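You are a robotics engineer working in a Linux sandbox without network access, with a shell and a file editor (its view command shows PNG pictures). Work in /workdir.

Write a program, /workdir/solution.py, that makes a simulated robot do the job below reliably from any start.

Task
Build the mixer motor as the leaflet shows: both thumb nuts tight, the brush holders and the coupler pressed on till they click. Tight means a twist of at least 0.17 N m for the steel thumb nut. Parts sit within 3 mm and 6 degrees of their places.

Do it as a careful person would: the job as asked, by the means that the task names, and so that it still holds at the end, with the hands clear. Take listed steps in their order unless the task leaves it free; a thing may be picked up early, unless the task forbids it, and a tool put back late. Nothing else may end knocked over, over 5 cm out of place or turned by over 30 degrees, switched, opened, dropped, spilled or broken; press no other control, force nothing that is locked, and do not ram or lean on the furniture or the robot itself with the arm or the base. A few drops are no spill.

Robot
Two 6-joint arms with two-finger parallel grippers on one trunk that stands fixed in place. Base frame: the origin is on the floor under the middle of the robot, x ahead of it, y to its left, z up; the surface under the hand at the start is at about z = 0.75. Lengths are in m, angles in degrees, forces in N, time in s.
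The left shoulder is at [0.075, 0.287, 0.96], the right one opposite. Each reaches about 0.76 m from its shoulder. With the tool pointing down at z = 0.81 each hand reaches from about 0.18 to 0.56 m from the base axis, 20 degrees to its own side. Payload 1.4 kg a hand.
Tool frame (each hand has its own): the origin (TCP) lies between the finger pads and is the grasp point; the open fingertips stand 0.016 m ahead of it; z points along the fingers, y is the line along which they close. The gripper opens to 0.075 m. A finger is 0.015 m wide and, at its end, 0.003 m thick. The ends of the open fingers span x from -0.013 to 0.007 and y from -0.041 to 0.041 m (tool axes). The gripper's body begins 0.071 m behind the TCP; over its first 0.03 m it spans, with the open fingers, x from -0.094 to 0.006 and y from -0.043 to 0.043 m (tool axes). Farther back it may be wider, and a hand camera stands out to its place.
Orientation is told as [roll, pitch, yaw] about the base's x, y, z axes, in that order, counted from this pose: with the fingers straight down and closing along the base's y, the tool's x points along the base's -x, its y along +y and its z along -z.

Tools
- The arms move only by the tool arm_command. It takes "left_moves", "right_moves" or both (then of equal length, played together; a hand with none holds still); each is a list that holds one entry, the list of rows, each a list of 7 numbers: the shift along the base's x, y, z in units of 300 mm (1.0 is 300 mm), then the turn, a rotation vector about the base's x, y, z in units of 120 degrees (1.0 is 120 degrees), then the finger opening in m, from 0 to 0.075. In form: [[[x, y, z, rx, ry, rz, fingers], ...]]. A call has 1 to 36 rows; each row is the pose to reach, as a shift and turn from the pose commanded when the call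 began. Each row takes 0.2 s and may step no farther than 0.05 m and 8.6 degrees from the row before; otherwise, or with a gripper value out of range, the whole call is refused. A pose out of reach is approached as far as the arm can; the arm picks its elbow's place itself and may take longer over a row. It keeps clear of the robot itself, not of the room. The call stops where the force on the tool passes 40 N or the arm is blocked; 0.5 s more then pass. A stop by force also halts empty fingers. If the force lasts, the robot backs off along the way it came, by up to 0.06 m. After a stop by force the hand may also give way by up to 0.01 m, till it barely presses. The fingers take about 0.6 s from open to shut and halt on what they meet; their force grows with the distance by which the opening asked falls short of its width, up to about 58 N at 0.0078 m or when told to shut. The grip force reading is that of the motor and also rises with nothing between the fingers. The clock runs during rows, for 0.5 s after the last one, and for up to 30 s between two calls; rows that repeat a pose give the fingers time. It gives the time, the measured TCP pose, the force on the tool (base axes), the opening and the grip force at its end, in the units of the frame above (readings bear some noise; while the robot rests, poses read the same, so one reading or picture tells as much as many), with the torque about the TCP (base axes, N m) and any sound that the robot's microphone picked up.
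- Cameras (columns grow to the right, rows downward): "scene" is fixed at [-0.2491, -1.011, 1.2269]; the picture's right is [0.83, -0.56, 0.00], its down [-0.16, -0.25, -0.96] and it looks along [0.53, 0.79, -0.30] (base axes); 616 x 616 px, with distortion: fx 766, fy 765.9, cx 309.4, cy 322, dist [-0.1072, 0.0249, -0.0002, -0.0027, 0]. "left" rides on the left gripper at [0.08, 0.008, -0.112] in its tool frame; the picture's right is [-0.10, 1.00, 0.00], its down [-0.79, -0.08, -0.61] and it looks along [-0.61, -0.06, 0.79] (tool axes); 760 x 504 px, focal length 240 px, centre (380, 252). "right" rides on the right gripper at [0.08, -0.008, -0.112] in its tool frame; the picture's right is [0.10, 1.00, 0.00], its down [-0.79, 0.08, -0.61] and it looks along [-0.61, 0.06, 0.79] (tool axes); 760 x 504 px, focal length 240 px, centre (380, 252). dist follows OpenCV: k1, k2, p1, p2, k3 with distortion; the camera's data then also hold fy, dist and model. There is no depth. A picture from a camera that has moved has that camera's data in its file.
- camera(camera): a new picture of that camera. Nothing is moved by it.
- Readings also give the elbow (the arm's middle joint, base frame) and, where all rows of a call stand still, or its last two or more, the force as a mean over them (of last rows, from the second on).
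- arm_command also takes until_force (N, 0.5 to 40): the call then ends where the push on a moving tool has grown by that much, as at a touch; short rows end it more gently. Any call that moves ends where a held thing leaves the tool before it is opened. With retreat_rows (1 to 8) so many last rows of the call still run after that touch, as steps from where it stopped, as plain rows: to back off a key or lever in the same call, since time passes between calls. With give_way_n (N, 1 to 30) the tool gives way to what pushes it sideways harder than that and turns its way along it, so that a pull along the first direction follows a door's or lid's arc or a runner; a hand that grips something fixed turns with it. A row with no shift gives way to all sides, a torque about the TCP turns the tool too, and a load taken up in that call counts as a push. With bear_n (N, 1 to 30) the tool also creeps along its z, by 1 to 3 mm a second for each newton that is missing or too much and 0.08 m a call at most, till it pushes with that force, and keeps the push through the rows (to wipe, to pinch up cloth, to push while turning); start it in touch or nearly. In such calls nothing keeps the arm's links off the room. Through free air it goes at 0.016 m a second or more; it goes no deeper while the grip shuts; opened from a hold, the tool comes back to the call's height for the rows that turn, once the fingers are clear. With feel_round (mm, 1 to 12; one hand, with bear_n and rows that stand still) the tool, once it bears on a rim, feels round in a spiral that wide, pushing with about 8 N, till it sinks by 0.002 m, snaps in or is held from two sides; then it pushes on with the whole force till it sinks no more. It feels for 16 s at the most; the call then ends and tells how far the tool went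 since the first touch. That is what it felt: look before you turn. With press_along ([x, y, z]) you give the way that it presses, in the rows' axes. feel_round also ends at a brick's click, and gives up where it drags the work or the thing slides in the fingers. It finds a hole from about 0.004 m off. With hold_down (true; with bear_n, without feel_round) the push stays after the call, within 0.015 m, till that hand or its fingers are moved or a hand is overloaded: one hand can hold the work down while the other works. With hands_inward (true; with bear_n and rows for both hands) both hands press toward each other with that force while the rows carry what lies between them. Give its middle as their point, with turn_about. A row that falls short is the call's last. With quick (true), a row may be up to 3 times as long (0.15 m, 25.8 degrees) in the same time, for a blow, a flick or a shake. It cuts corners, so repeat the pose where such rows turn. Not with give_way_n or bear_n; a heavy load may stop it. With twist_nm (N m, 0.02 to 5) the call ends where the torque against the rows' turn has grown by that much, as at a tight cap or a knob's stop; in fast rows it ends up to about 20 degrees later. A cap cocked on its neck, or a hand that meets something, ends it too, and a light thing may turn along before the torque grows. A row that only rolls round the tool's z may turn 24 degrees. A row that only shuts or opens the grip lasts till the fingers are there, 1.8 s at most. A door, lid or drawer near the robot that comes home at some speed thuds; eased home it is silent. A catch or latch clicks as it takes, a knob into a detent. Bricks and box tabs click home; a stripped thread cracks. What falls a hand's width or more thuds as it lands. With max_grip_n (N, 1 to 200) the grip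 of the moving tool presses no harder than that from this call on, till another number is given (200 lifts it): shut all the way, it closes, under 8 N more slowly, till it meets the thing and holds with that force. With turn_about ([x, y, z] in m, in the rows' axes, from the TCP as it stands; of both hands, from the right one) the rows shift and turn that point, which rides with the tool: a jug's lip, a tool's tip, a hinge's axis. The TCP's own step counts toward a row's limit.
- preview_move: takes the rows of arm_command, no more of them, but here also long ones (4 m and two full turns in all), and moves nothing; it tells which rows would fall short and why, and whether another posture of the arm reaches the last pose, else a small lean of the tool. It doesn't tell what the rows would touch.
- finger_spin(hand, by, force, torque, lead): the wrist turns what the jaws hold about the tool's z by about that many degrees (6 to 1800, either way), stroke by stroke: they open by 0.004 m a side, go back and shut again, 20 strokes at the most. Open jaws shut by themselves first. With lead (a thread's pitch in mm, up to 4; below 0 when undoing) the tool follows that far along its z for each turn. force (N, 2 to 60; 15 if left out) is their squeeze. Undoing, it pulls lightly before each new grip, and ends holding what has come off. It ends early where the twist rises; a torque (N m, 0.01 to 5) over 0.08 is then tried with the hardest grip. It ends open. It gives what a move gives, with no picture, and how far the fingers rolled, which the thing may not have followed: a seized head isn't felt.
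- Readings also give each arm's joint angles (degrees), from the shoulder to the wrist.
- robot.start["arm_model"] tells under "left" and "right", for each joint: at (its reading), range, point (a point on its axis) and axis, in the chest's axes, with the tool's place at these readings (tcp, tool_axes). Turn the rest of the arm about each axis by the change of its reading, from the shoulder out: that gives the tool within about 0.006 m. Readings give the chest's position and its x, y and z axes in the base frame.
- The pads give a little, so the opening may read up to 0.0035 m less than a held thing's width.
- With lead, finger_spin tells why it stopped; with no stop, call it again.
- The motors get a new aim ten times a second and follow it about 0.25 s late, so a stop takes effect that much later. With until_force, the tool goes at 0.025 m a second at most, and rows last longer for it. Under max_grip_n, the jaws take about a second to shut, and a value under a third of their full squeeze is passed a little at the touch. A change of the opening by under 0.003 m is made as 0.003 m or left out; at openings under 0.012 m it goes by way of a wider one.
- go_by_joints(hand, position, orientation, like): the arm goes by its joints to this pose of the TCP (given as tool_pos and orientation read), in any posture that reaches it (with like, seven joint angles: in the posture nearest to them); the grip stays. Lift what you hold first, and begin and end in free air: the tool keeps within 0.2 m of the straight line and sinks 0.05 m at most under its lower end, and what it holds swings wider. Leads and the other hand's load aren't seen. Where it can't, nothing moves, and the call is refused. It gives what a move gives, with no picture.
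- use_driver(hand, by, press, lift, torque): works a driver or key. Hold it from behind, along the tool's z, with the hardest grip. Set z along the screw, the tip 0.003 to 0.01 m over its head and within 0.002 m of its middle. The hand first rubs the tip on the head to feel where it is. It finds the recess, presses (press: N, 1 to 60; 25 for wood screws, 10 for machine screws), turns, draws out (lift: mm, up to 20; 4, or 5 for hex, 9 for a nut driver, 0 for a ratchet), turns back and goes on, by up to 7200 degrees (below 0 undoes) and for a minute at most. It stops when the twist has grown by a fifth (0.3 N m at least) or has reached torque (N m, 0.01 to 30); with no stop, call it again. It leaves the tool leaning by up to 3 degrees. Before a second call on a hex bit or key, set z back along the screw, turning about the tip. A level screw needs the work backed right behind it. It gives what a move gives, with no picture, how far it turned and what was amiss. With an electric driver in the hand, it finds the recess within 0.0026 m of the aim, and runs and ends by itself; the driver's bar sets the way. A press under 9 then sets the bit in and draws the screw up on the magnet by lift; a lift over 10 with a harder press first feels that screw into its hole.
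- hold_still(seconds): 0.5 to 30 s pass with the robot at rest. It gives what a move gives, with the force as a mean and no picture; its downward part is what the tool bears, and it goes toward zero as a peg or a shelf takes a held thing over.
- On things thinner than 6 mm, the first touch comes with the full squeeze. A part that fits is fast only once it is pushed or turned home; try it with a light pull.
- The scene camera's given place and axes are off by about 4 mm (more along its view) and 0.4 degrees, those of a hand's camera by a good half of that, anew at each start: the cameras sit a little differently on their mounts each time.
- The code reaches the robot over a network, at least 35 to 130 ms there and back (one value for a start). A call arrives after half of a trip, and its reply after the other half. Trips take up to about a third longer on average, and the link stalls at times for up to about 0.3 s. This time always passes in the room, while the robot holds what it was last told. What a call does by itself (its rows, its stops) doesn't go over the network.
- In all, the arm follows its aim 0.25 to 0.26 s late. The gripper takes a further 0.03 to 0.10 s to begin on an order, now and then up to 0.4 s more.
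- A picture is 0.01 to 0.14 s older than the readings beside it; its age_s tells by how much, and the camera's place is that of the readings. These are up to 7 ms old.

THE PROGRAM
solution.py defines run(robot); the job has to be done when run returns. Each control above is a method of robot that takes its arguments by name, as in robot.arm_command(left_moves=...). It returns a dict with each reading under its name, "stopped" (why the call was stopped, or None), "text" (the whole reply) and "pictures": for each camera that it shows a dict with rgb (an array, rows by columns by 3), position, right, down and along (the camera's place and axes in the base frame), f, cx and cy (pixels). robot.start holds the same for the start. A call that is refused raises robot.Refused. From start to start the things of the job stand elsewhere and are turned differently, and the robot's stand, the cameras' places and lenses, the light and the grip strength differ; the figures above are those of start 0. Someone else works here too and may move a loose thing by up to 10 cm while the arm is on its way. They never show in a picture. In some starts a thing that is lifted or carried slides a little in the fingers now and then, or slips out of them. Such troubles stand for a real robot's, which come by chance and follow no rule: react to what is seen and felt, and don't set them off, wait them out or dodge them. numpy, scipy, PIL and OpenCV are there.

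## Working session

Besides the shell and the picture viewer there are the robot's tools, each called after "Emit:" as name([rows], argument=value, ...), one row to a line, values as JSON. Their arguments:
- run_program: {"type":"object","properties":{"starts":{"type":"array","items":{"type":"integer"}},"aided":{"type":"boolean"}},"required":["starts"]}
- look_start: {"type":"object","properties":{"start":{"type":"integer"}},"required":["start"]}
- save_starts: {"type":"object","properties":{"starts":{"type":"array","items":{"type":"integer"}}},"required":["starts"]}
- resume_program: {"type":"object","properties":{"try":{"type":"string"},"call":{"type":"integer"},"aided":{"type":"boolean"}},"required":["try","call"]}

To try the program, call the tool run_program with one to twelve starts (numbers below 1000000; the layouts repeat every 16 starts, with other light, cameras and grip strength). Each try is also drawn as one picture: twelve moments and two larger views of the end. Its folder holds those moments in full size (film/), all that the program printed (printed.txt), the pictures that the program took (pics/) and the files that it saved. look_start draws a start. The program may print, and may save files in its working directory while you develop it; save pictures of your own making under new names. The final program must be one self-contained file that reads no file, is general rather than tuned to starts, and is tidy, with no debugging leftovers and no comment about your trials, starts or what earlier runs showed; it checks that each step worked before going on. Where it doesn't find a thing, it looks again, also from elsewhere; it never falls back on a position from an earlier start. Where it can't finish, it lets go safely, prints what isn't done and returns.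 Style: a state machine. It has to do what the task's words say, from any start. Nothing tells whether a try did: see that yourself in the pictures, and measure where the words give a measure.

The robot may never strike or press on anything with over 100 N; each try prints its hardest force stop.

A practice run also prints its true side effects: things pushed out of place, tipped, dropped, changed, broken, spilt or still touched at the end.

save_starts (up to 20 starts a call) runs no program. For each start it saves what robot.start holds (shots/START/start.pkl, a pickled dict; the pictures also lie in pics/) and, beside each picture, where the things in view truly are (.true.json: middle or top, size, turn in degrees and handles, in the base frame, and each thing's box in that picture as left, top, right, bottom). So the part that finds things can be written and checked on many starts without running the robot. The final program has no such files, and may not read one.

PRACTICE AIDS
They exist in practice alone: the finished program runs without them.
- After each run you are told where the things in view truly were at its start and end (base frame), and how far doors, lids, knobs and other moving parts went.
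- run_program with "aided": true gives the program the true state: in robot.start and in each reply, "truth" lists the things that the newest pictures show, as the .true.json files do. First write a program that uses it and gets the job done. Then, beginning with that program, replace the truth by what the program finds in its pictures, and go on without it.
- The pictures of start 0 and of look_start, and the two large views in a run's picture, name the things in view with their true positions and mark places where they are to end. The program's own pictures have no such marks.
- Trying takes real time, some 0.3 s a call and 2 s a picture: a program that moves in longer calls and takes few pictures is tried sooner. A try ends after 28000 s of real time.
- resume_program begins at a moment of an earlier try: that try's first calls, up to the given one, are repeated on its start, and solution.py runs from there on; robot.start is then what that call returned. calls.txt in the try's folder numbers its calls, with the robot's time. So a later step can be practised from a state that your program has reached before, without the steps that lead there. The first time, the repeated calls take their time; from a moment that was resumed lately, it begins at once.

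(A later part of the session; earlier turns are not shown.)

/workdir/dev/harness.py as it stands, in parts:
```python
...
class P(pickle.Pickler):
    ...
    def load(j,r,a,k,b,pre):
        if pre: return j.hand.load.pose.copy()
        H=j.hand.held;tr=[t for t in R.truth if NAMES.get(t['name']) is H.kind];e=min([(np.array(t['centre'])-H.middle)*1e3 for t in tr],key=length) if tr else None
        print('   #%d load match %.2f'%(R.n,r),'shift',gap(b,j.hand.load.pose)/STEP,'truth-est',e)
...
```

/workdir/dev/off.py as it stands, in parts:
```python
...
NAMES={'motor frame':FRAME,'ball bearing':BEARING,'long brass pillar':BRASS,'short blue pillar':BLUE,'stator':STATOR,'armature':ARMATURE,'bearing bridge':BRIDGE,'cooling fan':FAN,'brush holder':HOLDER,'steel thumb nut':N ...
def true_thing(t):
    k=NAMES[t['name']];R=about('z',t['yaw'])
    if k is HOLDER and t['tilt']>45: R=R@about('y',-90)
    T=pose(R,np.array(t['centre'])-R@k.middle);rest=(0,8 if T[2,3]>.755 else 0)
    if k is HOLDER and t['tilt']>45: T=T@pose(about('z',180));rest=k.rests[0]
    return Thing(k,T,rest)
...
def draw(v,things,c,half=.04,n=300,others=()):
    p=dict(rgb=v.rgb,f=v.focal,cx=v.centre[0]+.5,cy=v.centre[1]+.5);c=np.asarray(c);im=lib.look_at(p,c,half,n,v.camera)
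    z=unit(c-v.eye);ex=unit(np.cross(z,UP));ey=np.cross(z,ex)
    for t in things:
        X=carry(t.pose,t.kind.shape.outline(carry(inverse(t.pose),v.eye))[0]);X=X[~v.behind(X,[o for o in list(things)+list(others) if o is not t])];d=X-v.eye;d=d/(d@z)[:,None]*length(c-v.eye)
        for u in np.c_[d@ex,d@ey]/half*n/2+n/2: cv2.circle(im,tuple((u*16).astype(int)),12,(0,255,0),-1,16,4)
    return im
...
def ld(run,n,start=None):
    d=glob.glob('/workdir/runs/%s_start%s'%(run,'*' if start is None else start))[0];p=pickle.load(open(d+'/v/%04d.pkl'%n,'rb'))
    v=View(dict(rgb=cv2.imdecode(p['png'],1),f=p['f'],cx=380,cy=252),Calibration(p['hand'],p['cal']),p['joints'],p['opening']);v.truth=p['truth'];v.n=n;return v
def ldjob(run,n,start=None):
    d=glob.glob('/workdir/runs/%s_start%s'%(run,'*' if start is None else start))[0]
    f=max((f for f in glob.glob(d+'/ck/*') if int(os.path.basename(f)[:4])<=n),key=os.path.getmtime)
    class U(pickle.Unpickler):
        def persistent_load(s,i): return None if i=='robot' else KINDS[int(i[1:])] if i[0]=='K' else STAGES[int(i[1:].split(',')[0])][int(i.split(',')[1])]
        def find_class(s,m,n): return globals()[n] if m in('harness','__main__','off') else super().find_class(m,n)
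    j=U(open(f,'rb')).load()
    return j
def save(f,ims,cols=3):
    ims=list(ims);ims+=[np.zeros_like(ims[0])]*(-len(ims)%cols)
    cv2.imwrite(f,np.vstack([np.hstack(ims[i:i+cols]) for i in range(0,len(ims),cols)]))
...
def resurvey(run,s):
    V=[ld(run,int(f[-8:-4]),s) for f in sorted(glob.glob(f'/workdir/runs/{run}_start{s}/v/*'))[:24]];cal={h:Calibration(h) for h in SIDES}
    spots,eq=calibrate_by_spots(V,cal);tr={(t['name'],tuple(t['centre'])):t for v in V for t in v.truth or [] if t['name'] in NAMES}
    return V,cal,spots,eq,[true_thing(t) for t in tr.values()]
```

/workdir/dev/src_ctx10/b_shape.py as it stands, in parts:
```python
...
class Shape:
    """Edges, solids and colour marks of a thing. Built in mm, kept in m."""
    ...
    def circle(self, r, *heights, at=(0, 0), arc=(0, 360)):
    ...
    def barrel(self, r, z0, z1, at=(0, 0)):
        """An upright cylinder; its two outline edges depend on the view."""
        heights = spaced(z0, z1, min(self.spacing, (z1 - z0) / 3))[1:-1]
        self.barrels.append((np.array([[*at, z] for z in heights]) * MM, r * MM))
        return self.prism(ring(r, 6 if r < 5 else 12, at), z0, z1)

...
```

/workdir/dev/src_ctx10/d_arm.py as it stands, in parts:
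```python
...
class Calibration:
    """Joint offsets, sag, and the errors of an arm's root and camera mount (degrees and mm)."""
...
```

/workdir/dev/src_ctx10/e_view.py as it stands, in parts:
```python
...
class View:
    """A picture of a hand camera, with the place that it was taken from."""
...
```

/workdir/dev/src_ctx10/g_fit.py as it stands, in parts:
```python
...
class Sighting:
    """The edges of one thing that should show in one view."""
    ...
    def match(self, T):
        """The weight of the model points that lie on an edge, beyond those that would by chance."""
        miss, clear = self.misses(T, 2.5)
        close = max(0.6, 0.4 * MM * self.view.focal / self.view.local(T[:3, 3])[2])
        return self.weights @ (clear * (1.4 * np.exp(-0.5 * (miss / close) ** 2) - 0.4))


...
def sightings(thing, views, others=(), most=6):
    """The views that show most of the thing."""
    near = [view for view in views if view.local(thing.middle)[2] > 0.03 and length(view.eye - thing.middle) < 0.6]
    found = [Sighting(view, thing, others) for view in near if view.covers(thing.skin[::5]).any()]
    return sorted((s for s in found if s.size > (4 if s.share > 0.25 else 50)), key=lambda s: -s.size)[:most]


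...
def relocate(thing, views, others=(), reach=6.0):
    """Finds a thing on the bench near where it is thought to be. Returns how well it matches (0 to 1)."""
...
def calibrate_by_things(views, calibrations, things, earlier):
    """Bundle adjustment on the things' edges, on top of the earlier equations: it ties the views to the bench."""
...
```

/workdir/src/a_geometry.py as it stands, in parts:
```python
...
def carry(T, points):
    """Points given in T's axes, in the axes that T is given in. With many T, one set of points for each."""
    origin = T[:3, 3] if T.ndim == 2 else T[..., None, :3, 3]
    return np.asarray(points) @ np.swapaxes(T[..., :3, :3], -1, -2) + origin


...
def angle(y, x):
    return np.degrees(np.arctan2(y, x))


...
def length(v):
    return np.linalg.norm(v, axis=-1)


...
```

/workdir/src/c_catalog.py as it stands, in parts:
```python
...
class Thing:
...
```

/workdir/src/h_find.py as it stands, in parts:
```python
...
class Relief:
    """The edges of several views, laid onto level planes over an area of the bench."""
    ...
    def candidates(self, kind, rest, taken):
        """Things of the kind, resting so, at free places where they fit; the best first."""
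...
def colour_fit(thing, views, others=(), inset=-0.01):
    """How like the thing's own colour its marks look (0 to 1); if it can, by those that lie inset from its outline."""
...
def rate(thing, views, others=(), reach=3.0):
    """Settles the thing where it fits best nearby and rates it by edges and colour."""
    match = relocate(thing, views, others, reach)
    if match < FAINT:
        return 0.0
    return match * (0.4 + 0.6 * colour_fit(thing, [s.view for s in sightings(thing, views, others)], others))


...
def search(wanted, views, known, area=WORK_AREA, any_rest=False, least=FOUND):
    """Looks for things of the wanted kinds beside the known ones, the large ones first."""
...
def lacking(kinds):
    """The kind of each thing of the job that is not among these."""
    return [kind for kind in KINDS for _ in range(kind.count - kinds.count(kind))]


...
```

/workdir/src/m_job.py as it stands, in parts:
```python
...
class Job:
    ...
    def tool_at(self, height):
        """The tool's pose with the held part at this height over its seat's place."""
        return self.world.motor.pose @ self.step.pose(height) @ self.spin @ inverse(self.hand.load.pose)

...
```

```bash
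cd /workdir && cat dev/harness.py dev/off.py dev/t7.py dev/t14.py dev/t15.py dev/sum.py; ls runs | tail -30; ls runs/037_start85 runs/037_start85/v | head -40
```

```text
# dev harness: logs, checkpoints, truth comparison. solution.py stub: from harness import run
import sys,os,time,re,glob,traceback,io; sys.path.insert(0,'/workdir/dev')
os.environ['OMP_NUM_THREADS']='1';os.environ['OPENBLAS_NUM_THREADS']='1'
import lib,build,pickle; build.load(globals())
TROUBLES=(Setback,)
np.set_printoptions(suppress=True,precision=2,linewidth=200);cv2.setNumThreads(1)
NAMES={'motor frame':FRAME,'ball bearing':BEARING,'long brass pillar':BRASS,'short blue pillar':BLUE,'stator':STATOR,'armature':ARMATURE,'bearing bridge':BRIDGE,'cooling fan':FAN,'brush holder':HOLDER,'steel thumb nut':NUT,'black coupler':COUPLER,'peg board':BOARD}
STD=('left_','right_','chest','t:')
class Proxy:
    def __init__(s,robot): s.r=robot;s.start=robot.start;s.Refused=robot.Refused;s.n=0;s.truth={};s.t=0;s.job=None;s.last=None;s.log=[]
    def __getattr__(s,name):
        def call(**k):
            r=getattr(s.r,name)(**k);s.n+=1;s.last=r;s.t=r.get('t',s.t)
            if r.get('truth'): s.truth=r['truth']
            extra=[l for l in r['text'].split('\n') if l.strip() and not l.startswith(STD)]
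            if name!='camera' and (r.get('stopped') or name!='arm_command' or any('joints allow' not in l for l in extra)): print('   #%d'%s.n,name,{a:b for a,b in k.items() if 'moves' not in a},r.get('stopped'),[l[:400] for l in extra if 'joints allow' not in l])
            return r
        return call
def ident(o):
    if isinstance(o,Proxy): return 'robot'
    if isinstance(o,Kind) and o in KINDS: return 'K%d'%KINDS.index(o)
    if isinstance(o,Step):
        for i,st in enumerate(STAGES):
            if o in st: return 'S%d,%d'%(i,st.index(o))
class P(pickle.Pickler):
    def persistent_id(s,o): return ident(o)
def load_job(f,robot):
    class U(pickle.Unpickler):
        def persistent_load(s,i): return robot if i=='robot' else KINDS[int(i[1:])] if i[0]=='K' else STAGES[int(i[1:].split(',')[0])][int(i.split(',')[1])]
        def find_class(s,m,n): return globals()[n] if m in('harness','__main__','off') else super().find_class(m,n)
    return U(open(f,'rb')).load()
def truth_in_frame(R,kinds=None):
    f=[t for t in R.truth if t['name']=='motor frame']
    if not f: return 'no frame in view'
    f=f[0];F=pose(about('z',f['yaw']),[*f['centre'][:2],.75]);out=[]
    for t in R.truth:
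        p=carry(inverse(F),np.array(t['centre']))*1e3
        if t is not f and abs(p[0])<62 and abs(p[1])<45 and (kinds is None or NAMES.get(t['name']) in kinds): out.append('%s (%.1f %.1f z0 %.1f) t%s y%d'%(t['name'].split()[-1],p[0],p[1],p[2]-t['size'][2]*500,t['tilt'],wrap(t['yaw']-f['yaw'])))
    return 'frame %s %s t%s: '%(f['centre'][:2],f['yaw'],f['tilt'])+'; '.join(out)
def wrapm(cls,name,after):
    f=getattr(cls,name)
    def g(self,*a,**k):
        b=after(self,None,a,k,None,True);r=f(self,*a,**k);after(self,r,a,k,b,False);return r
    setattr(cls,name,g)
def install(R):
    def send(h,r,a,k,b,pre):
        if pre: return (h.command.copy(),h.read.copy())
        R.log.append(dict(n=R.n,t=R.t,hand=h.name,c0=b[0],r0=b[1],rows=np.array(a[0][-3:]),c=h.command,r=h.read,F=h.force,w=h.width,load=h.load.kind.name if h.load else None,state=R.job.state.name))
        if R.job.state.name=='TIGHTEN' and len(a[0])==4 and np.allclose(a[0][0],a[0][3]): print('   #%d twist %.2f lag %.1f'%(R.n,h.twist,np.degrees(gap(h.read,h.command)[5])))
    wrapm(Hand,'send',send)
    def feel(h,r,a,k,b,pre):
        if not pre: print('   #%d work'%R.n,a[1:],'at',(inverse(R.job.world.motor.pose)@h.held.pose)[:3,3]*1e3 if h.load else h.tool[2,3]*1e3-750,'miss',gap(h.tool,a[0])/STEP,'F',h.force)
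    wrapm(Hand,'work_to',feel)
    def arr(h,r,a,k,b,pre):
        if not pre: print('   #%d arrive miss'%R.n,gap(h.tool,a[0])/STEP)
    wrapm(Hand,'arrive',arr)
    def fing(h,r,a,k,b,pre):
        if not pre and R.job.state.name!='TIGHTEN': print('   #%d fingers %.1f -> %.1f'%(R.n,a[0]*1e3,h.width*1e3),R.last[h.name+'_finger_force'])
    wrapm(Hand,'set_fingers',fing)
    def look(h,v,a,k,b,pre):
        if pre: return R.n
        if R.n>b+1: print('   #%d UNSETTLED look'%R.n,R.n-b)
        v.n=R.n;R.view=v;os.makedirs('v',exist_ok=True)
        pickle.dump(dict(png=cv2.imencode('.png',v.rgb)[1],f=v.focal,hand=v.hand,joints=v.joints,opening=v.opening,cal=h.calibration.values,truth=R.truth,state=R.job.state.name),open('v/%04d.pkl'%R.n,'wb'))
    wrapm(Hand,'look',look)
    def load(j,r,a,k,b,pre):
        if pre: return j.hand.load.pose.copy()
        H=j.hand.held;tr=[t for t in R.truth if NAMES.get(t['name']) is H.kind];e=min([(np.array(t['centre'])-H.middle)*1e3 for t in tr],key=length) if tr else None
        print('   #%d load match %.2f'%(R.n,r),'shift',gap(b,j.hand.load.pose)/STEP,'truth-est',e)
    wrapm(Job,'see_load',load)
    def mot(j,r,a,k,b,pre):
        if pre: return j.world.motor.pose.copy()
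        tr=[t for t in R.truth if t['name']=='motor frame'];print('   #%d motor match %.2f'%(R.n,r),'shift',gap(b,j.world.motor.pose)/STEP,'part at',j.hand.load and (inverse(j.world.motor.pose)@j.hand.held.pose)[:3,3]*1e3,j.hand.load and truth_in_frame(R,[j.hand.load.kind]).split(':')[-1])
    wrapm(Job,'see_motor',mot)
    def fitd(j,r,a,k,b,pre):
        if not pre: print('   #%d FITTED'%R.n,j.step.kind.name,len(a[0]),'match %.2f'%r,j.offset is not None and j.offset*1e3,truth_in_frame(R,[j.step.kind]).split(':')[-1])
    wrapm(Job,'see_placed',fitd)
    def push(h,r,a,k,b,pre):
        if not pre: print('   #%d push'%R.n,a[2],'at',(inverse(R.job.world.motor.pose)@h.held.pose)[:3,3]*1e3,'miss',gap(h.tool,a[0])/STEP,'F',h.force)
    wrapm(Hand,'push',push)
    def take(j,r,a,k,b,pre):
        if pre: return
        H=j.hand.held;tr=[t for t in R.truth if NAMES.get(t['name']) is H.kind];e=min([(np.array(t['centre'])-H.middle)*1e3 for t in tr],key=length) if tr else None
        print('   #%d TAKEN miss'%R.n,gap(j.hand.tool,a[0])/STEP,'truth-est',e)
    wrapm(Job,'take',take)
    sa=globals()['see_again']
    def see(thing,view,others,reaches,least):
        b=thing.pose.copy();m=sa(thing,view,others,reaches,least)
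        if thing is not R.job.world.motor:
            tr=[t for t in R.truth if NAMES.get(t['name']) is thing.kind];e=min([(np.array(t['centre'])-thing.middle)*1e3 for t in tr],key=length) if tr else None
            print('   #%d SEEN'%R.n,thing.kind.name,'match %.2f'%m,'shift',gap(b,thing.pose)/STEP,'truth-est',e)
        return m
    globals()['see_again']=see
    def upd(w,r,a,k,b,pre):
        if pre: return list(w.things)
        print('   #%d UPDATE lost'%R.n,[(t.kind.name,t.middle) for t in b if t not in w.things],'found',[(t.kind.name,t.middle,t.rest) for t in w.things if t not in b],'missing',[k.name for k in w.missing()])
        print('      truth',[(t['name'],t['centre'],t['tilt']) for t in R.truth if t['name'] in NAMES and t['centre'][2]<.83 and min(length(u.middle-t['centre']) for u in w.everything())>.005 and length((w.motor.middle-t['centre'])[:2])>.045])
    wrapm(World,'update',upd)
def show(job,R,tag='',kinds=None,look=True):
    h=job.hand;F=h.force;txt=[l[:300] for l in h.text.split('\n') if l.strip() and not l.startswith(STD) and 'joints allow' not in l]
    if look: h.look()
    p=carry(inverse(job.world.motor.pose),h.held.pose[:3,3] if h.load else h.tool[:3,3])*1e3
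    print('#%d %s'%(R.n,tag),'est',p,'cmd-read',gap(h.read,h.command)/STEP,'F',F,'w %.1f'%(h.width*1e3),truth_in_frame(R,kinds))
def run(robot):
    out=sys.stdout;sys.stdout=open('out.txt','w',buffering=1);R=Proxy(robot);cfg={}
    exec(open('/workdir/dev/cfg.py').read(),globals(),cfg);globals().update(cfg)
    start=int(os.getcwd().split('start')[-1].split('_')[0].split('/')[0]);job=None
    if robot.start.get('t',0)>0 or 't' not in robot.start:
        f=cfg['RESUME'];f=f[start] if isinstance(f,dict) else f;later=f[2:];f=glob.glob('/workdir/runs/%s_start%d/ck/%04d_*'%(f[0],start,f[1]));f=max(f,key=os.path.getmtime);job=load_job(f,R);R.n=int(os.path.basename(f).split('_')[0]);print('resumed',f)
        if later:
            R.n=later[0]
            for h in job.hands.values(): h.note(robot.start);h.forget_command()
    else: job=Job(R)
    R.job=job;install(R);os.makedirs('ck',exist_ok=True);t0=time.time()
    try:
        while job.state is not State.END:
            st=job.state;m=job.move
            with open('ck/%04d_%s.pkl'%(R.n,st.name),'wb') as f: P(f).dump(job)
            print('== #%d %s t=%.0f real=%.0f cpu=%.0f'%(R.n,st.name,R.t,time.time()-t0,time.process_time()),'%s %s pitch %d pinch %d cost %.1f %s -> %s'%(m.source.thing.kind.name,m.hand,m.grasp.pitch,PINCHES[m.source.thing.kind].index(m.grasp.pinch),m.cost,(m.source.thing.middle,m.source.thing.rest),job.step.seat if job.step else (m.target.thing.middle,m.target.thing.rest)) if st is State.PICK else '')
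            if cfg.get('hook') and cfg['hook'](job,R): break
            job.advance()
            if st.name in('RELEASE','HAUL') and R.truth: print('   TRUTH',truth_in_frame(R,[job.step.kind] if job.move and job.step else []))
            if os.path.exists('/workdir/STOP') or os.path.exists('STOP'): break
    except Exception: traceback.print_exc(file=sys.stdout);print(traceback.format_exc()[-600:],file=out)
    pickle.dump(R.log,open('moves.pkl','wb'));print('end',job.state,'left',sum(map(len,job.stages)),'t',R.t,'calls',R.n,'real',round(time.time()-t0),file=out)
import sys,os,time; sys.path.insert(0,'/workdir/dev')
os.environ['OMP_NUM_THREADS']='1';os.environ['OPENBLAS_NUM_THREADS']='1'
import lib,build,pickle; build.load(globals())
np.set_printoptions(suppress=True,precision=2,linewidth=200);cv2.setNumThreads(1)
NAMES={'motor frame':FRAME,'ball bearing':BEARING,'long brass pillar':BRASS,'short blue pillar':BLUE,'stator':STATOR,'armature':ARMATURE,'bearing bridge':BRIDGE,'cooling fan':FAN,'brush holder':HOLDER,'steel thumb nut':NUT,'black coupler':COUPLER,'peg board':BOARD}
def true_thing(t):
    k=NAMES[t['name']];R=about('z',t['yaw'])
    if k is HOLDER and t['tilt']>45: R=R@about('y',-90)
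    T=pose(R,np.array(t['centre'])-R@k.middle);rest=(0,8 if T[2,3]>.755 else 0)
    if k is HOLDER and t['tilt']>45: T=T@pose(about('z',180));rest=k.rests[0]
    return Thing(k,T,rest)
def mkview(l,cal):
    h=l['cam'];T=pose(lib.rpy2R(l['read'][h+'_orientation']),l['read'][h+'_tool_pos']);v=View(l['pic'],cal[h],joints_for(h,T),l['read'][h+'_width']);v.tag=l['tag'];v.truth=l['truth'];return v
def survey(s,cached=True):
    dn=f'/workdir/runs/008_start{s}' if isinstance(s,int) else s;L=lib.load_log(dn);cal={h:Calibration(h) for h in SIDES}
    V=[mkview(l,cal) for l in L if l['tag']=='survey'];f=dn+'/cal.pkl'
    if cached and os.path.exists(f):
        vals,cams,spots=pickle.load(open(f,'rb'));cal={h:Calibration(h,vals[h]) for h in SIDES}
        for v,c in zip(V,cams): v.camera=c;v.mount=cal[v.hand].mount
    else:
        spots,eq=calibrate_by_spots(V,cal);F=search([k for k in KINDS for i in range(k.count)],V,[]);calibrate_by_things(V,cal,F,eq);print('found',len(F));pickle.dump(({h:c.values for h,c in cal.items()},[v.camera for v in V],spots),open(f,'wb'))
    tr={(t['name'],tuple(t['centre'])):t for l in L for t in l['truth'] or [] if t['name'] in NAMES}
    return L,V,cal,spots,[true_thing(t) for t in tr.values()]
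def draw(v,things,c,half=.04,n=300,others=()):
    p=dict(rgb=v.rgb,f=v.focal,cx=v.centre[0]+.5,cy=v.centre[1]+.5);c=np.asarray(c);im=lib.look_at(p,c,half,n,v.camera)
    z=unit(c-v.eye);ex=unit(np.cross(z,UP));ey=np.cross(z,ex)
    for t in things:
        X=carry(t.pose,t.kind.shape.outline(carry(inverse(t.pose),v.eye))[0]);X=X[~v.behind(X,[o for o in list(things)+list(others) if o is not t])];d=X-v.eye;d=d/(d@z)[:,None]*length(c-v.eye)
        for u in np.c_[d@ex,d@ey]/half*n/2+n/2: cv2.circle(im,tuple((u*16).astype(int)),12,(0,255,0),-1,16,4)
    return im
STARTS=(1,4,7,12,13,14,15)
import glob
def ld(run,n,start=None):
    d=glob.glob('/workdir/runs/%s_start%s'%(run,'*' if start is None else start))[0];p=pickle.load(open(d+'/v/%04d.pkl'%n,'rb'))
    v=View(dict(rgb=cv2.imdecode(p['png'],1),f=p['f'],cx=380,cy=252),Calibration(p['hand'],p['cal']),p['joints'],p['opening']);v.truth=p['truth'];v.n=n;return v
def ldjob(run,n,start=None):
    d=glob.glob('/workdir/runs/%s_start%s'%(run,'*' if start is None else start))[0]
    f=max((f for f in glob.glob(d+'/ck/*') if int(os.path.basename(f)[:4])<=n),key=os.path.getmtime)
    class U(pickle.Unpickler):
        def persistent_load(s,i): return None if i=='robot' else KINDS[int(i[1:])] if i[0]=='K' else STAGES[int(i[1:].split(',')[0])][int(i.split(',')[1])]
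        def find_class(s,m,n): return globals()[n] if m in('harness','__main__','off') else super().find_class(m,n)
    j=U(open(f,'rb')).load()
    return j
def save(f,ims,cols=3):
    ims=list(ims);ims+=[np.zeros_like(ims[0])]*(-len(ims)%cols)
    cv2.imwrite(f,np.vstack([np.hstack(ims[i:i+cols]) for i in range(0,len(ims),cols)]))
def topview(W,extra=(),S=1000):
    im=np.full((int(.75*S),int(1.3*S),3),255,np.uint8);px=lambda p:(int((.65-p[1])*S),int((.85-p[0])*S))
    for x in np.arange(.1,.85,.1): cv2.line(im,px((x,-.65)),px((x,.65)),(225,225,225));cv2.putText(im,'%.1f'%x,px((x,.64)),0,.4,0)
    for y in np.arange(-.6,.65,.1): cv2.line(im,px((.1,y)),px((.85,y)),(225,225,225));cv2.putText(im,'%.1f'%y,px((.11,y)),0,.4,0)
    C=W.cloud()
    for p in C[np.argsort(C[:,2])]: cv2.circle(im,px(p),1,tuple(int(c) for c in cv2.applyColorMap(np.uint8([[np.clip((p[2]-.75)/.15*255,0,255)]]),cv2.COLORMAP_JET)[0,0]),-1)
    for t in W.things: cv2.putText(im,t.kind.name[:5],px(t.middle+[.015,-.012,0]),0,.4,0)
    for P in extra:
        for p in P: cv2.circle(im,px(p),2,(255,0,255),-1)
    return im
class Rb: start={f'{h}_{k}':v for h in SIDES for k,v in dict(orientation=[0,0,0],tool_pos=[.3,SIDES[h]*.3,1],width=.07,wrist_force=[0,0,0],torque=[0,0,0]).items()}|dict(pictures={h:dict(position=np.zeros(3)) for h in SIDES})
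def world(l):
    things,spots=pickle.load(open('/workdir/dev/worlds.pkl','rb'))[l]
    return World([Thing(KINDS[k],T,r) for k,T,r in things],spots,{h:Calibration(h) for h in SIDES})
def views(run,s,a,b): return [ld(run,int(f[-8:-4]),s) for f in sorted(glob.glob(f'/workdir/runs/{run}_start{s}/v/*')) if a<=int(f[-8:-4])<=b]
def resurvey(run,s):
    V=[ld(run,int(f[-8:-4]),s) for f in sorted(glob.glob(f'/workdir/runs/{run}_start{s}/v/*'))[:24]];cal={h:Calibration(h) for h in SIDES}
    spots,eq=calibrate_by_spots(V,cal);tr={(t['name'],tuple(t['centre'])):t for v in V for t in v.truth or [] if t['name'] in NAMES}
    return V,cal,spots,eq,[true_thing(t) for t in tr.values()]
from off import *
for a in sys.argv[1:]:
    run,s=a.split(':');s=int(s);t0=time.time();V,cal,spots,eq,T=resurvey(run,s)
    F=search(lacking([]),V,[]);n=len(F);calibrate_by_things(V,cal,F,eq);F+=search(lacking([t.kind for t in F]),V,F,any_rest=True)
    e=[min([length(t.middle-f.middle) for f in F if f.kind is t.kind]+[1]) for t in T]
    print(a,n,len(F),'worst %.1f %s'%(max(e)*1e3,T[np.argmax(e)].kind.name),'%.0fs'%(time.time()-t0),flush=True)
# colours of the things in the survey, old and inner sampling
from off import *
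def cols(p,v,others,inner):
    sh=p.kind.shape
    marks=carry(p.pose,sh.marks);eye=carry(inverse(p.pose),v.eye)
    shown=v.covers(marks)&~hidden(eye,sh.marks,sh.solids,MM)&~v.behind(marks,in_line(v.eye,p,others))
    if inner:
        s2=shown&hidden(eye,2*sh.marks-eye,sh.solids,inner*MM)
        if s2.any(): shown=s2
    return np.median(v.colours(marks[shown]),0) if shown.any() else None
out=[]
for run in sys.argv[1:]:
  for d in sorted(glob.glob(f'/workdir/runs/{run}_start*')):
    s=int(d.split('start')[-1]);n=min(int(os.path.basename(f)[:4]) for f in glob.glob(d+'/ck/*') if 'SURVEY' not in f);j=ldjob(run,n,s)
    V=[ld(run,int(f[-8:-4]),s) for f in sorted(glob.glob(d+'/v/*'))[:24]]
    for v in V: c=j.calibrations[v.hand];v.mount=c.mount;v.camera=c.tool_at(v.joints)@c.mount
    T=j.world.everything()
    for t in T:
        m=relocate(t,V,T,3);vs=[x.view for x in sightings(t,V,T)]
        out.append((s,t.kind.name,m,*[[c for c in (cols(t,v,T,i) for v in vs) if c is not None] if t.kind.shape.colour is not None else [] for i in (0,2.5)]))
pickle.dump(out,open('/tmp/col_%s.pkl'%sys.argv[1],'wb'))
from off import *
D=sum((pickle.load(open('/tmp/col_%s.pkl'%r,'rb')) for r in ('029','031')),[])
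def fit(c,col):
    r,g,b=np.log((c+5)/(np.array(col)+5));m=np.array([g/.6,(r-g)/.22,(g-b)/.27]);return np.exp(-.5*m@m)
for k in KINDS:
    R=[d for d in D if d[1]==k.name];e=np.array([d[2] for d in R]);print('%-13s n=%d edge'%(k.name,len(R)),np.sort(e)[:4])
    if k.shape.colour is not None:
        for i in (3,4):
            C=np.vstack([c for d in R for c in d[i]]);med=np.median(C,0);L=np.log((C+5)/(med+5))
            print('     med',med,'sd',np.std(np.c_[L[:,1],L[:,0]-L[:,1],L[:,1]-L[:,2]],0),'given',k.shape.colour,*[np.sort(e*(.4+.6*np.array([np.mean([fit(c,col) for c in d[i]] or [.5]) for d in R])))[:4] for col in (k.shape.colour,med)])
import sys,glob,re
for d in sorted(glob.glob('/workdir/runs/%s_start*'%sys.argv[1]),key=lambda d:int(d.split('start')[-1])):
    L=open(d+'/out.txt').read().split('\n');st=[l for l in L if l.startswith('==')];print('#####',d.split('/')[-1],st[-1][:50])
    cur='';oor=0
    for l in L:
        if l.startswith('=='):
            cur=l.split()[1]
            oor=0
            if ' PICK ' in l: part=' '.join(l.split()[6:]).split(' cost')[0]
        elif re.search(r'Setback|UPDATE|  truth \[|Traceback|Error|Not done|is built|could not',l): 'truth []' in l or print('  ',cur,re.sub(r'stopped in row.*left the tool.*','SLIP',l)[:250], '<'+part+'>' if 'Setback' in l and 'part' in dir() else '')
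        elif 'out of reach' in l:
            if not oor: print('  ',l[:180])
            oor+=1
        elif 'arm_command' in l and 'torque grew' not in l and 'left the tool' not in l and '} None' not in l and not re.search(r'heard: (snap|click)',l): print('  ',l[:200])
030_start63
031_start64
031_start65
031_start66
031_start67
031_start68
031_start69
031_start70
031_start71
032_start72
032_start73
032_start74
032_start75
032_start76
032_start77
032_start78
032_start79
033_start73
034_start73
035_start73
036_start72
036_start73
037_start80
037_start81
037_start82
037_start83
037_start84
037_start85
037_start86
037_start87
runs/037_start85:
calls.txt
ck
film
film.png
moves.pkl
out.txt
pics
printed.txt
solution.py
v

runs/037_start85/v:
0004.pkl
0006.pkl
0013.pkl
0015.pkl
0022.pkl
0024.pkl
0026.pkl
0028.pkl
0030.pkl
0032.pkl
0034.pkl
0036.pkl
0039.pkl
0041.pkl
0043.pkl
0045.pkl
0047.pkl
0049.pkl
0056.pkl
0058.pkl
0060.pkl
0062.pkl
0069.pkl
0071.pkl
0074.pkl
0076.pkl
0080.pkl
```

```bash
cd /workdir && grep -nE "^==|Setback|UPDATE|truth \[" runs/037_start85/out.txt | cut -c1-260 | head -60; cd dev; cat > t16.py <<'E'
from off import *
V,cal,spots,eq,T=resurvey('037',85)
F=search(lacking([]),V,[]);calibrate_by_things(V,cal,F,eq)
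print([f.kind.name for f in F])
a=[t for t in T if t.kind is ARMATURE][0]
print(a.middle,a.rest)
R=Relief(V,WORK_AREA)
for i,c in enumerate(islice(R.candidates(ARMATURE,(0,0),F),12)): print(i,c.middle,'%.2f'%rate(c,V,F))
m=relocate(a,V,F,3);S=sightings(a,V,F);print(m,colour_fit(a,[s.view for s in S],F),a.middle)
save('/tmp/a.png',[draw(s.view,[a],a.middle,.08,400,F) for s in S]+[draw(s.view,[],a.middle,.08,400,F) for s in S],4)
E
python3 t16.py
```

```text
1:== #0 SURVEY t=0 real=0 cpu=0 
6:== #72 FIND t=89 real=111 cpu=21 
14:   #150 UPDATE lost [] found [] missing ['armature']
15:      truth [('armature', [0.466, -0.112, 0.811], 0)]
16:== #150 PLAN t=195 real=223 cpu=27 
17:== #150 HAUL t=195 real=225 cpu=27 
35:== #179 PLAN t=230 real=256 cpu=27 
36:== #179 HAUL t=230 real=256 cpu=28 
55:== #215 PLAN t=263 real=290 cpu=28 
56:== #215 HAUL t=263 real=290 cpu=28 
75:== #247 PLAN t=287 real=313 cpu=29 
76:== #247 PICK t=287 real=314 cpu=30 bearing left pitch -16 pinch 0 cost 2.5 (array([0.56, 0.34, 0.75]), (0, 0)) -> (0, 0, 19)
86:== #267 BRING t=306 real=331 cpu=31 
87:== #269 INSERT t=314 real=338 cpu=31 
99:== #286 RELEASE t=327 real=356 cpu=31 
105:== #294 PLAN t=332 real=363 cpu=31 
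106:== #294 PICK t=332 real=364 cpu=32 brush holder right pitch -44 pinch 1 cost 12.8 (array([ 0.41, -0.19,  0.76]), (90, 7.9)) -> (array([ 0.39, -0.07,  0.76]), (0, 0))
113:== #308 BRING t=349 real=378 cpu=33 
114:== #310 SET_DOWN t=356 real=384 cpu=33 
120:== #329 PLAN t=367 real=400 cpu=33 
121:== #329 PICK t=367 real=401 cpu=34 brush holder left pitch 0 pinch 0 cost 1.0 (array([ 0.39, -0.07,  0.76]), (0, 0)) -> (0, -28, 21)
127:== #338 BRING t=383 real=410 cpu=34 
128:== #339 INSERT t=387 real=414 cpu=34 
156:== #385 RELEASE t=424 real=472 cpu=35 
162:== #393 PLAN t=430 real=478 cpu=35 
163:== #393 PICK t=430 real=479 cpu=36 brush holder left pitch -24 pinch 3 cost 19.2 (array([0.64, 0.27, 0.76]), (90, 7.9)) -> (array([ 0.39, -0.07,  0.76]), (90, 7.9))
169:== #401 BRING t=440 real=486 cpu=36 
170:== #402 SET_DOWN t=445 real=490 cpu=36 
176:== #421 PLAN t=456 real=503 cpu=36 
177:== #421 PICK t=456 real=504 cpu=37 brush holder right pitch 56 pinch 1 cost 11.9 (array([ 0.39, -0.07,  0.76]), (90, 7.9)) -> (array([0.46, 0.  , 0.76]), (0, 0))
184:== #437 BRING t=476 real=517 cpu=37 
185:== #438 SET_DOWN t=481 real=521 cpu=37 
191:== #454 PLAN t=491 real=533 cpu=37 
192:== #454 PICK t=491 real=533 cpu=37 brush holder left pitch 0 pinch 0 cost 1.1 (array([0.46, 0.  , 0.76]), (0, 0)) -> (0, 28, 21)
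198:== #463 BRING t=506 real=541 cpu=37 
199:== #464 INSERT t=509 real=544 cpu=37 
227:== #508 RELEASE t=545 real=607 cpu=39 
232:== #511 PLAN t=548 real=610 cpu=39 
233:== #511 PICK t=548 real=613 cpu=41 brass pillar left pitch 0 pinch 0 cost 0.6 (array([0.37, 0.  , 0.77]), (0, 0)) -> (-40, 0, 14)
240:== #520 BRING t=561 real=621 cpu=42 
241:== #521 INSERT t=564 real=623 cpu=42 
253:== #528 RELEASE t=575 real=638 cpu=42 
259:== #536 PLAN t=580 real=643 cpu=43 
260:== #536 PICK t=580 real=645 cpu=44 brass pillar right pitch 0 pinch 0 cost 4.8 (array([ 0.48, -0.27,  0.77]), (0, 0)) -> (array([ 0.38, -0.04,  0.77]), (0, 0))
266:== #544 BRING t=594 real=653 cpu=44 
267:== #545 SET_DOWN t=597 real=655 cpu=44 
271:== #554 PLAN t=603 real=662 cpu=44 
272:== #554 PICK t=603 real=663 cpu=45 brass pillar left pitch 8 pinch 0 cost 0.8 (array([ 0.38, -0.04,  0.77]), (0, 0)) -> (40, 0, 14)
278:== #563 BRING t=620 real=672 cpu=45 
279:== #564 INSERT t=623 real=674 cpu=45 
291:== #571 RELEASE t=634 real=689 cpu=46 
296:== #574 PLAN t=637 real=692 cpu=46 
297:== #574 PICK t=637 real=692 cpu=46 stator left pitch 0 pinch 0 cost 0.3 (array([0.41, 0.27, 0.77]), (0, 0)) -> (0, 0, 45.7)
304:== #587 BRING t=651 real=702 cpu=46 
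305:== #588 INSERT t=655 real=706 cpu=47 
320:== #600 RELEASE t=668 real=724 cpu=47 
325:== #603 PLAN t=671 real=727 cpu=48 
326:Setback in PLAN: no armature is in sight
327:== #603 RECOVER t=671 real=727 cpu=48 
330:== #605 FIND t=673 real=728 cpu=48 
['peg board', 'frame', 'stator', 'bridge', 'fan', 'blue pillar', 'blue pillar', 'brass pillar', 'brass pillar', 'brush holder', 'bearing', 'brush holder', 'thumb nut', 'coupler', 'bearing']
[ 0.47 -0.11  0.81] (0, 0)
0 [ 0.47 -0.11  0.81] 0.17
1 [0.7  0.26 0.81] 0.00
2 [0.71 0.1  0.81] 0.00
3 [ 0.18 -0.14  0.81] 0.00
4 [0.69 0.12 0.81] 0.00
5 [ 0.18 -0.04  0.81] 0.00
6 [ 0.18 -0.26  0.81] 0.00
7 [0.72 0.13 0.81] 0.00
8 [0.54 0.26 0.81] 0.00
9 [0.18 0.25 0.81] 0.00
10 [0.73 0.26 0.81] 0.00
11 [0.18 0.11 0.81] 0.00
0.25608723535721134 0.4796482310376795 [ 0.47 -0.11  0.81]
```

View /tmp/a.png

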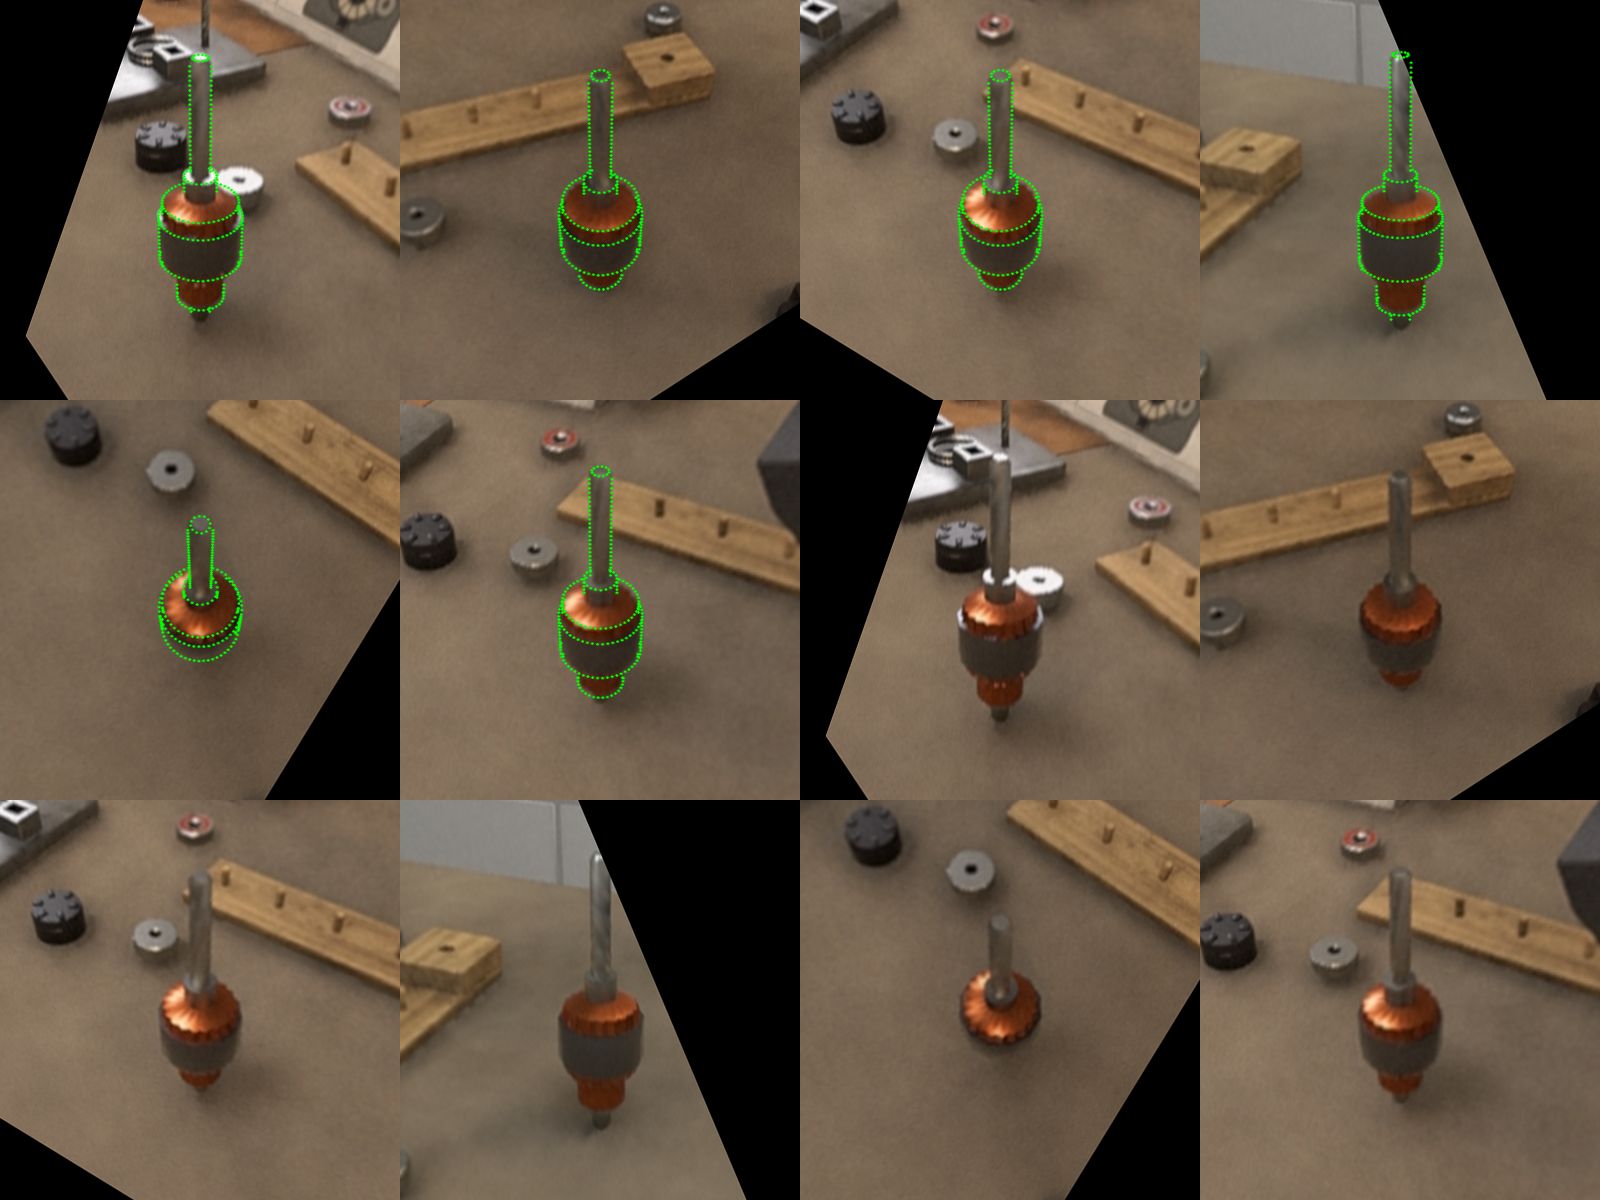

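```bash
cd /workdir/dev; cat > t17.py <<'E'
# cache: survey views (calibrated) + true things for many runs
from off import *
def survey_of(run,s):
    d=f'/workdir/runs/{run}_start{s}';n=min(int(os.path.basename(f)[:4]) for f in glob.glob(d+'/ck/*') if 'SURVEY' not in f);j=ldjob(run,n,s)
    V=[ld(run,int(f[-8:-4]),s) for f in sorted(glob.glob(d+'/v/*'))[:24]]
    for v in V: c=j.calibrations[v.hand];v.mount=c.mount;v.camera=c.tool_at(v.joints)@c.mount
    tr={}
    for v in V:
        for t in v.truth or []:
            if t['name'] in NAMES: tr[(t['name'],tuple(np.round(t['centre'],2)))]=t
    return V,j,[true_thing(t) for t in tr.values()]
def starts(*runs): return [(r,int(d.split('start')[-1])) for r in runs for d in sorted(glob.glob(f'/workdir/runs/{r}_start*'))]
if __name__=='__main__':
    out=[]
    for run,s in starts('029','030','032','037'):
        V,j,T=survey_of(run,s);a=[t for t in T if t.kind is ARMATURE][0]
        m=relocate(a,V,T,3);S=sightings(a,V,T);print(run,s,'%.2f %.2f'%(m,colour_fit(a,[x.view for x in S],T)),a.middle,flush=True)
        for x in S:
            v=x.view;out.append((s,dict(rgb=v.rgb,f=v.focal,cx=380,cy=252),v.hand,v.joints,v.opening,v.camera,v.mount,a.pose))
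    pickle.dump(out,open('/tmp/arm.pkl','wb'))
E
python3 t17.py
```

```text
029 48 0.36 0.77 [ 0.5  -0.13  0.81]
029 49 0.37 0.70 [ 0.47 -0.36  0.81]
029 50 0.36 0.70 [ 0.37 -0.08  0.81]
029 51 0.36 0.79 [ 0.32 -0.3   0.81]
029 52 0.52 0.76 [ 0.37 -0.29  0.81]
029 53 0.43 0.59 [ 0.47 -0.11  0.81]
029 54 0.47 0.61 [ 0.43 -0.24  0.81]
029 58 0.30 0.70 [ 0.34 -0.27  0.81]
030 55 0.31 0.77 [ 0.31 -0.2   0.81]
030 56 0.40 0.83 [ 0.38 -0.11  0.81]
030 57 0.45 0.80 [ 0.35 -0.2   0.81]
030 59 0.39 0.70 [ 0.42 -0.27  0.81]
030 60 0.35 0.76 [ 0.46 -0.27  0.81]
030 61 0.38 0.72 [ 0.37 -0.06  0.81]
030 62 0.42 0.72 [ 0.35 -0.15  0.81]
030 63 0.41 0.74 [ 0.35 -0.02  0.81]
032 72 0.36 0.54 [ 0.38 -0.11  0.81]
032 73 0.33 0.81 [ 0.35 -0.2   0.81]
032 74 0.45 0.81 [ 0.34 -0.27  0.81]
032 75 0.35 0.64 [ 0.42 -0.27  0.81]
032 76 0.39 0.64 [ 0.46 -0.27  0.81]
032 77 0.46 0.79 [ 0.37 -0.06  0.81]
032 78 0.40 0.72 [ 0.35 -0.15  0.81]
032 79 0.35 0.72 [ 0.35 -0.02  0.81]
037 80 0.26 0.86 [ 0.5  -0.13  0.81]
037 81 0.33 0.77 [ 0.47 -0.36  0.81]
037 82 0.37 0.72 [ 0.37 -0.08  0.81]
037 83 0.40 0.85 [ 0.32 -0.3   0.81]
037 84 0.46 0.79 [ 0.37 -0.29  0.81]
037 85 0.26 0.48 [ 0.47 -0.11  0.81]
037 86 0.44 0.71 [ 0.43 -0.24  0.81]
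037 87 0.40 0.77 [ 0.31 -0.2   0.81]
```

```bash
cd /workdir/dev; cat > t18.py <<'E'
from off import *
D=pickle.load(open('/tmp/arm.pkl','rb'));VV=[]
for s,p,h,q,o,cam,mt,T in D:
    v=View(p,Calibration(h),q,o);v.camera=cam;v.mount=mt;VV.append((s,v,T))
# averaged rectified pictures by elevation
ims=[]
el=np.array([angle((v.eye-carry(T,ARMATURE.middle))[2],length((v.eye-carry(T,ARMATURE.middle))[:2])) for s,v,T in VV])
print(np.histogram(el,np.arange(20,91,5)))
E=[]
for lo,hi in ((30,40),(40,46),(46,52),(52,58),(58,66)):
    acc=[];g=[]
    for (s,v,T),e in zip(VV,el):
        if lo<=e<hi:
            c=carry(T,[0,0,.05]);im=draw(v,[],c,.06,480).astype(np.float32)
            if (im.sum(-1)==0).mean()<.02:
                acc.append(im);L=np.log(im+30);g.append(np.sqrt((cv2.Sobel(L,cv2.CV_32F,1,0)**2+cv2.Sobel(L,cv2.CV_32F,0,1)**2).sum(-1)))
    print(lo,hi,len(acc))
    if acc: ims.append(np.mean(acc,0).astype(np.uint8)[:,120:360]);E.append(cv2.cvtColor(np.clip(np.median(g,0)*500,0,255).astype(np.uint8),cv2.COLOR_GRAY2BGR)[:,120:360])
save('/tmp/a.png',ims+E,len(ims))
E
python3 t18.py
```

```text
(array([ 7, 16, 14, 13, 17, 20, 23, 17, 19, 19, 13, 10,  4,  0]), array([20, 25, 30, 35, 40, 45, 50, 55, 60, 65, 70, 75, 80, 85, 90]))
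30 40 21
40 46 16
46 52 13
52 58 20
58 66 16
```

View /tmp/a.png

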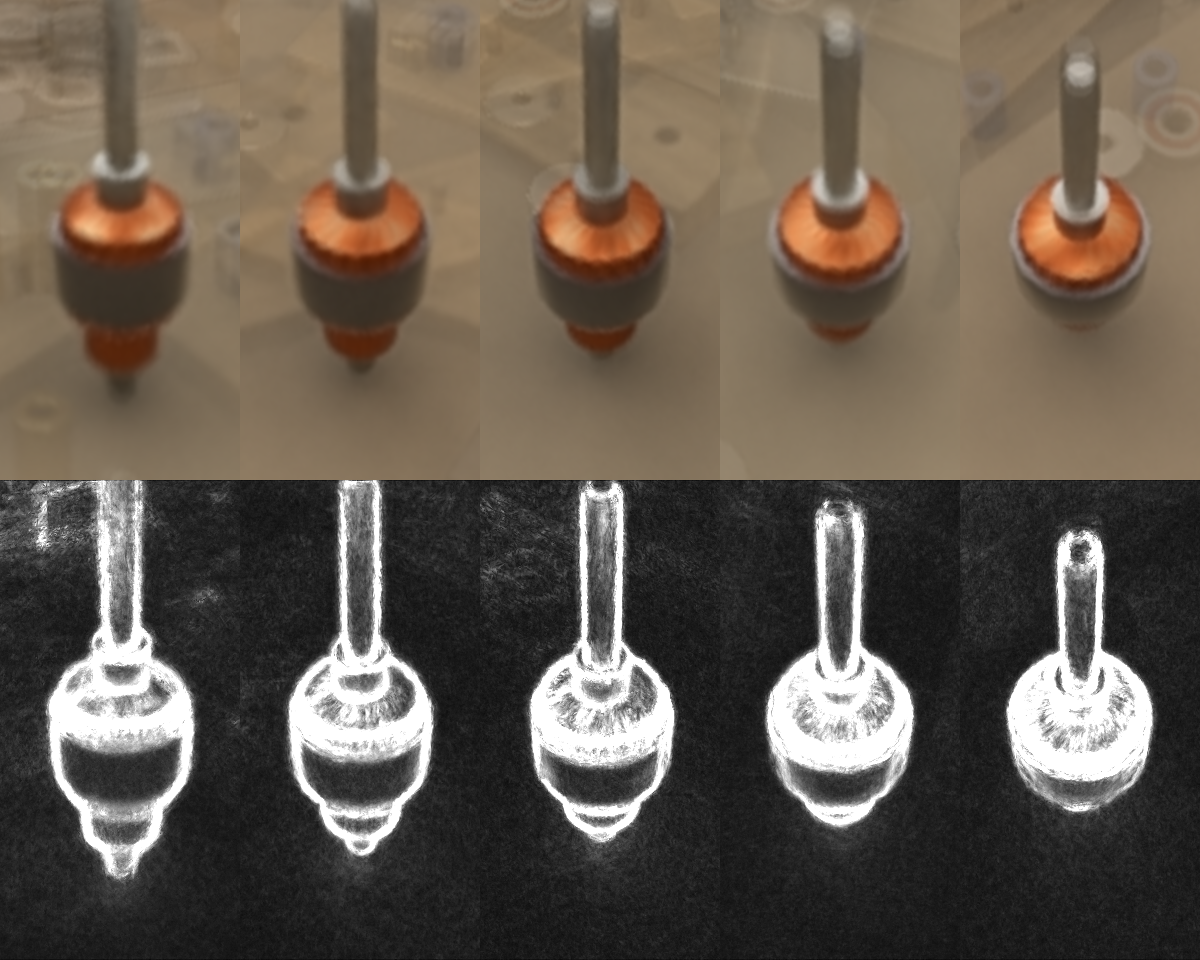

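```bash
cd /workdir/dev; cat > t18.py <<'E'
from off import *
D=pickle.load(open('/tmp/arm.pkl','rb'));VV=[]
for s,p,h,q,o,cam,mt,T in D[::2]:
    v=View(p,Calibration(h),q,o);v.camera=cam;v.mount=mt;VV.append((s,v,T))
base=ARMATURE.shape
def elem(sh):
    sh.solids=list(base.solids);k=copy(ARMATURE);k.shape=sh;M=W=0
    for s,v,T in VV:
        if not len(sh.points) and not sh.barrels: continue
        try: x=Sighting(v,Thing(k,T))
        except Exception: continue
        if len(x.points): M+=x.match(T);W+=x.size
    return M/max(W,1e-9),W/len(VV)
for r,z in ((10,13),(17,34),(17,54),(15.4,61),(6.5,73),(3,122.7),(6.5,66),(15.4,55),(4,73)):
    res=[(elem(Shape().circle(r+dr,z+dz)),r+dr,z+dz) for dr in (-1,-.5,0,.5) for dz in (-2,-1,0,1,2)]
    b=max(res,key=lambda x:x[0][0]);print('circle',r,z,'now %.2f size %.1f'%elem(Shape().circle(r,z)),'best %.2f size %.1f'%b[0],b[1:],flush=True)
for r,z0,z1 in ((4,2,10),(6.5,10,13),(10,13,27),(16,28,33),(17,33.5,54),(15.4,54,61),(6.5,64,73),(3.95,73,121.5)):
    res=[(elem(Shape().barrel(r+dr,z0,z1)),r+dr) for dr in (-1,-.5,-.25,0,.25,.5)]
    b=max(res,key=lambda x:x[0][0]);print('barrel',r,z0,z1,'now %.2f size %.1f'%res[3][0],'best %.2f size %.1f'%b[0],b[1:],flush=True)
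E
time python3 t18.py
```

```text
circle 10 13 now -0.08 size 8.5 best 0.55 size 7.1 (9.5, 15)
circle 17 34 now 0.22 size 24.0 best 0.28 size 17.7 (16, 33)
circle 17 54 now 0.26 size 32.5 best 0.28 size 29.3 (16, 56)
circle 15.4 61 now 0.21 size 36.9 best 0.49 size 10.2 (14.4, 59)
circle 6.5 73 now 0.44 size 14.4 best 0.44 size 14.4 (6.5, 73)
circle 3 122.7 now 0.35 size 10.3 best 0.38 size 10.4 (2.5, 122.7)
circle 6.5 66 now 0.17 size 10.9 best 0.37 size 10.8 (6.5, 64)
circle 15.4 55 now 0.36 size 24.1 best 0.36 size 21.2 (14.9, 54)
circle 4 73 now 0.24 size 7.9 best 0.28 size 6.5 (3.5, 73)
barrel 4 2 10 now 0.31 size 0.7 best 0.33 size 0.7 (3.75,)
barrel 6.5 10 13 now 0.00 size 0.0 best 0.00 size 0.0 (5.5,)
barrel 10 13 27 now 0.30 size 1.2 best 0.36 size 1.2 (9.5,)
barrel 16 28 33 now 0.09 size 1.7 best 0.24 size 0.1 (15,)
barrel 17 33.5 54 now 0.33 size 10.3 best 0.35 size 10.3 (16.75,)
barrel 15.4 54 61 now 0.31 size 3.3 best 0.35 size 3.3 (15.15,)
barrel 6.5 64 73 now 0.33 size 4.8 best 0.33 size 4.8 (6.25,)
barrel 3.95 73 121.5 now 0.34 size 33.0 best 0.34 size 33.0 (3.95,)/workdir/src/g_fit.py:20: RuntimeWarning: Mean of empty slice.
  self.share = keep.mean()
numpy/_core/_methods.py:144: RuntimeWarning: invalid value encountered in scalar divide
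  ret = ret.dtype.type(ret / rcount)

real	0m12.548s
user	0m12.309s
sys	0m0.212s
```

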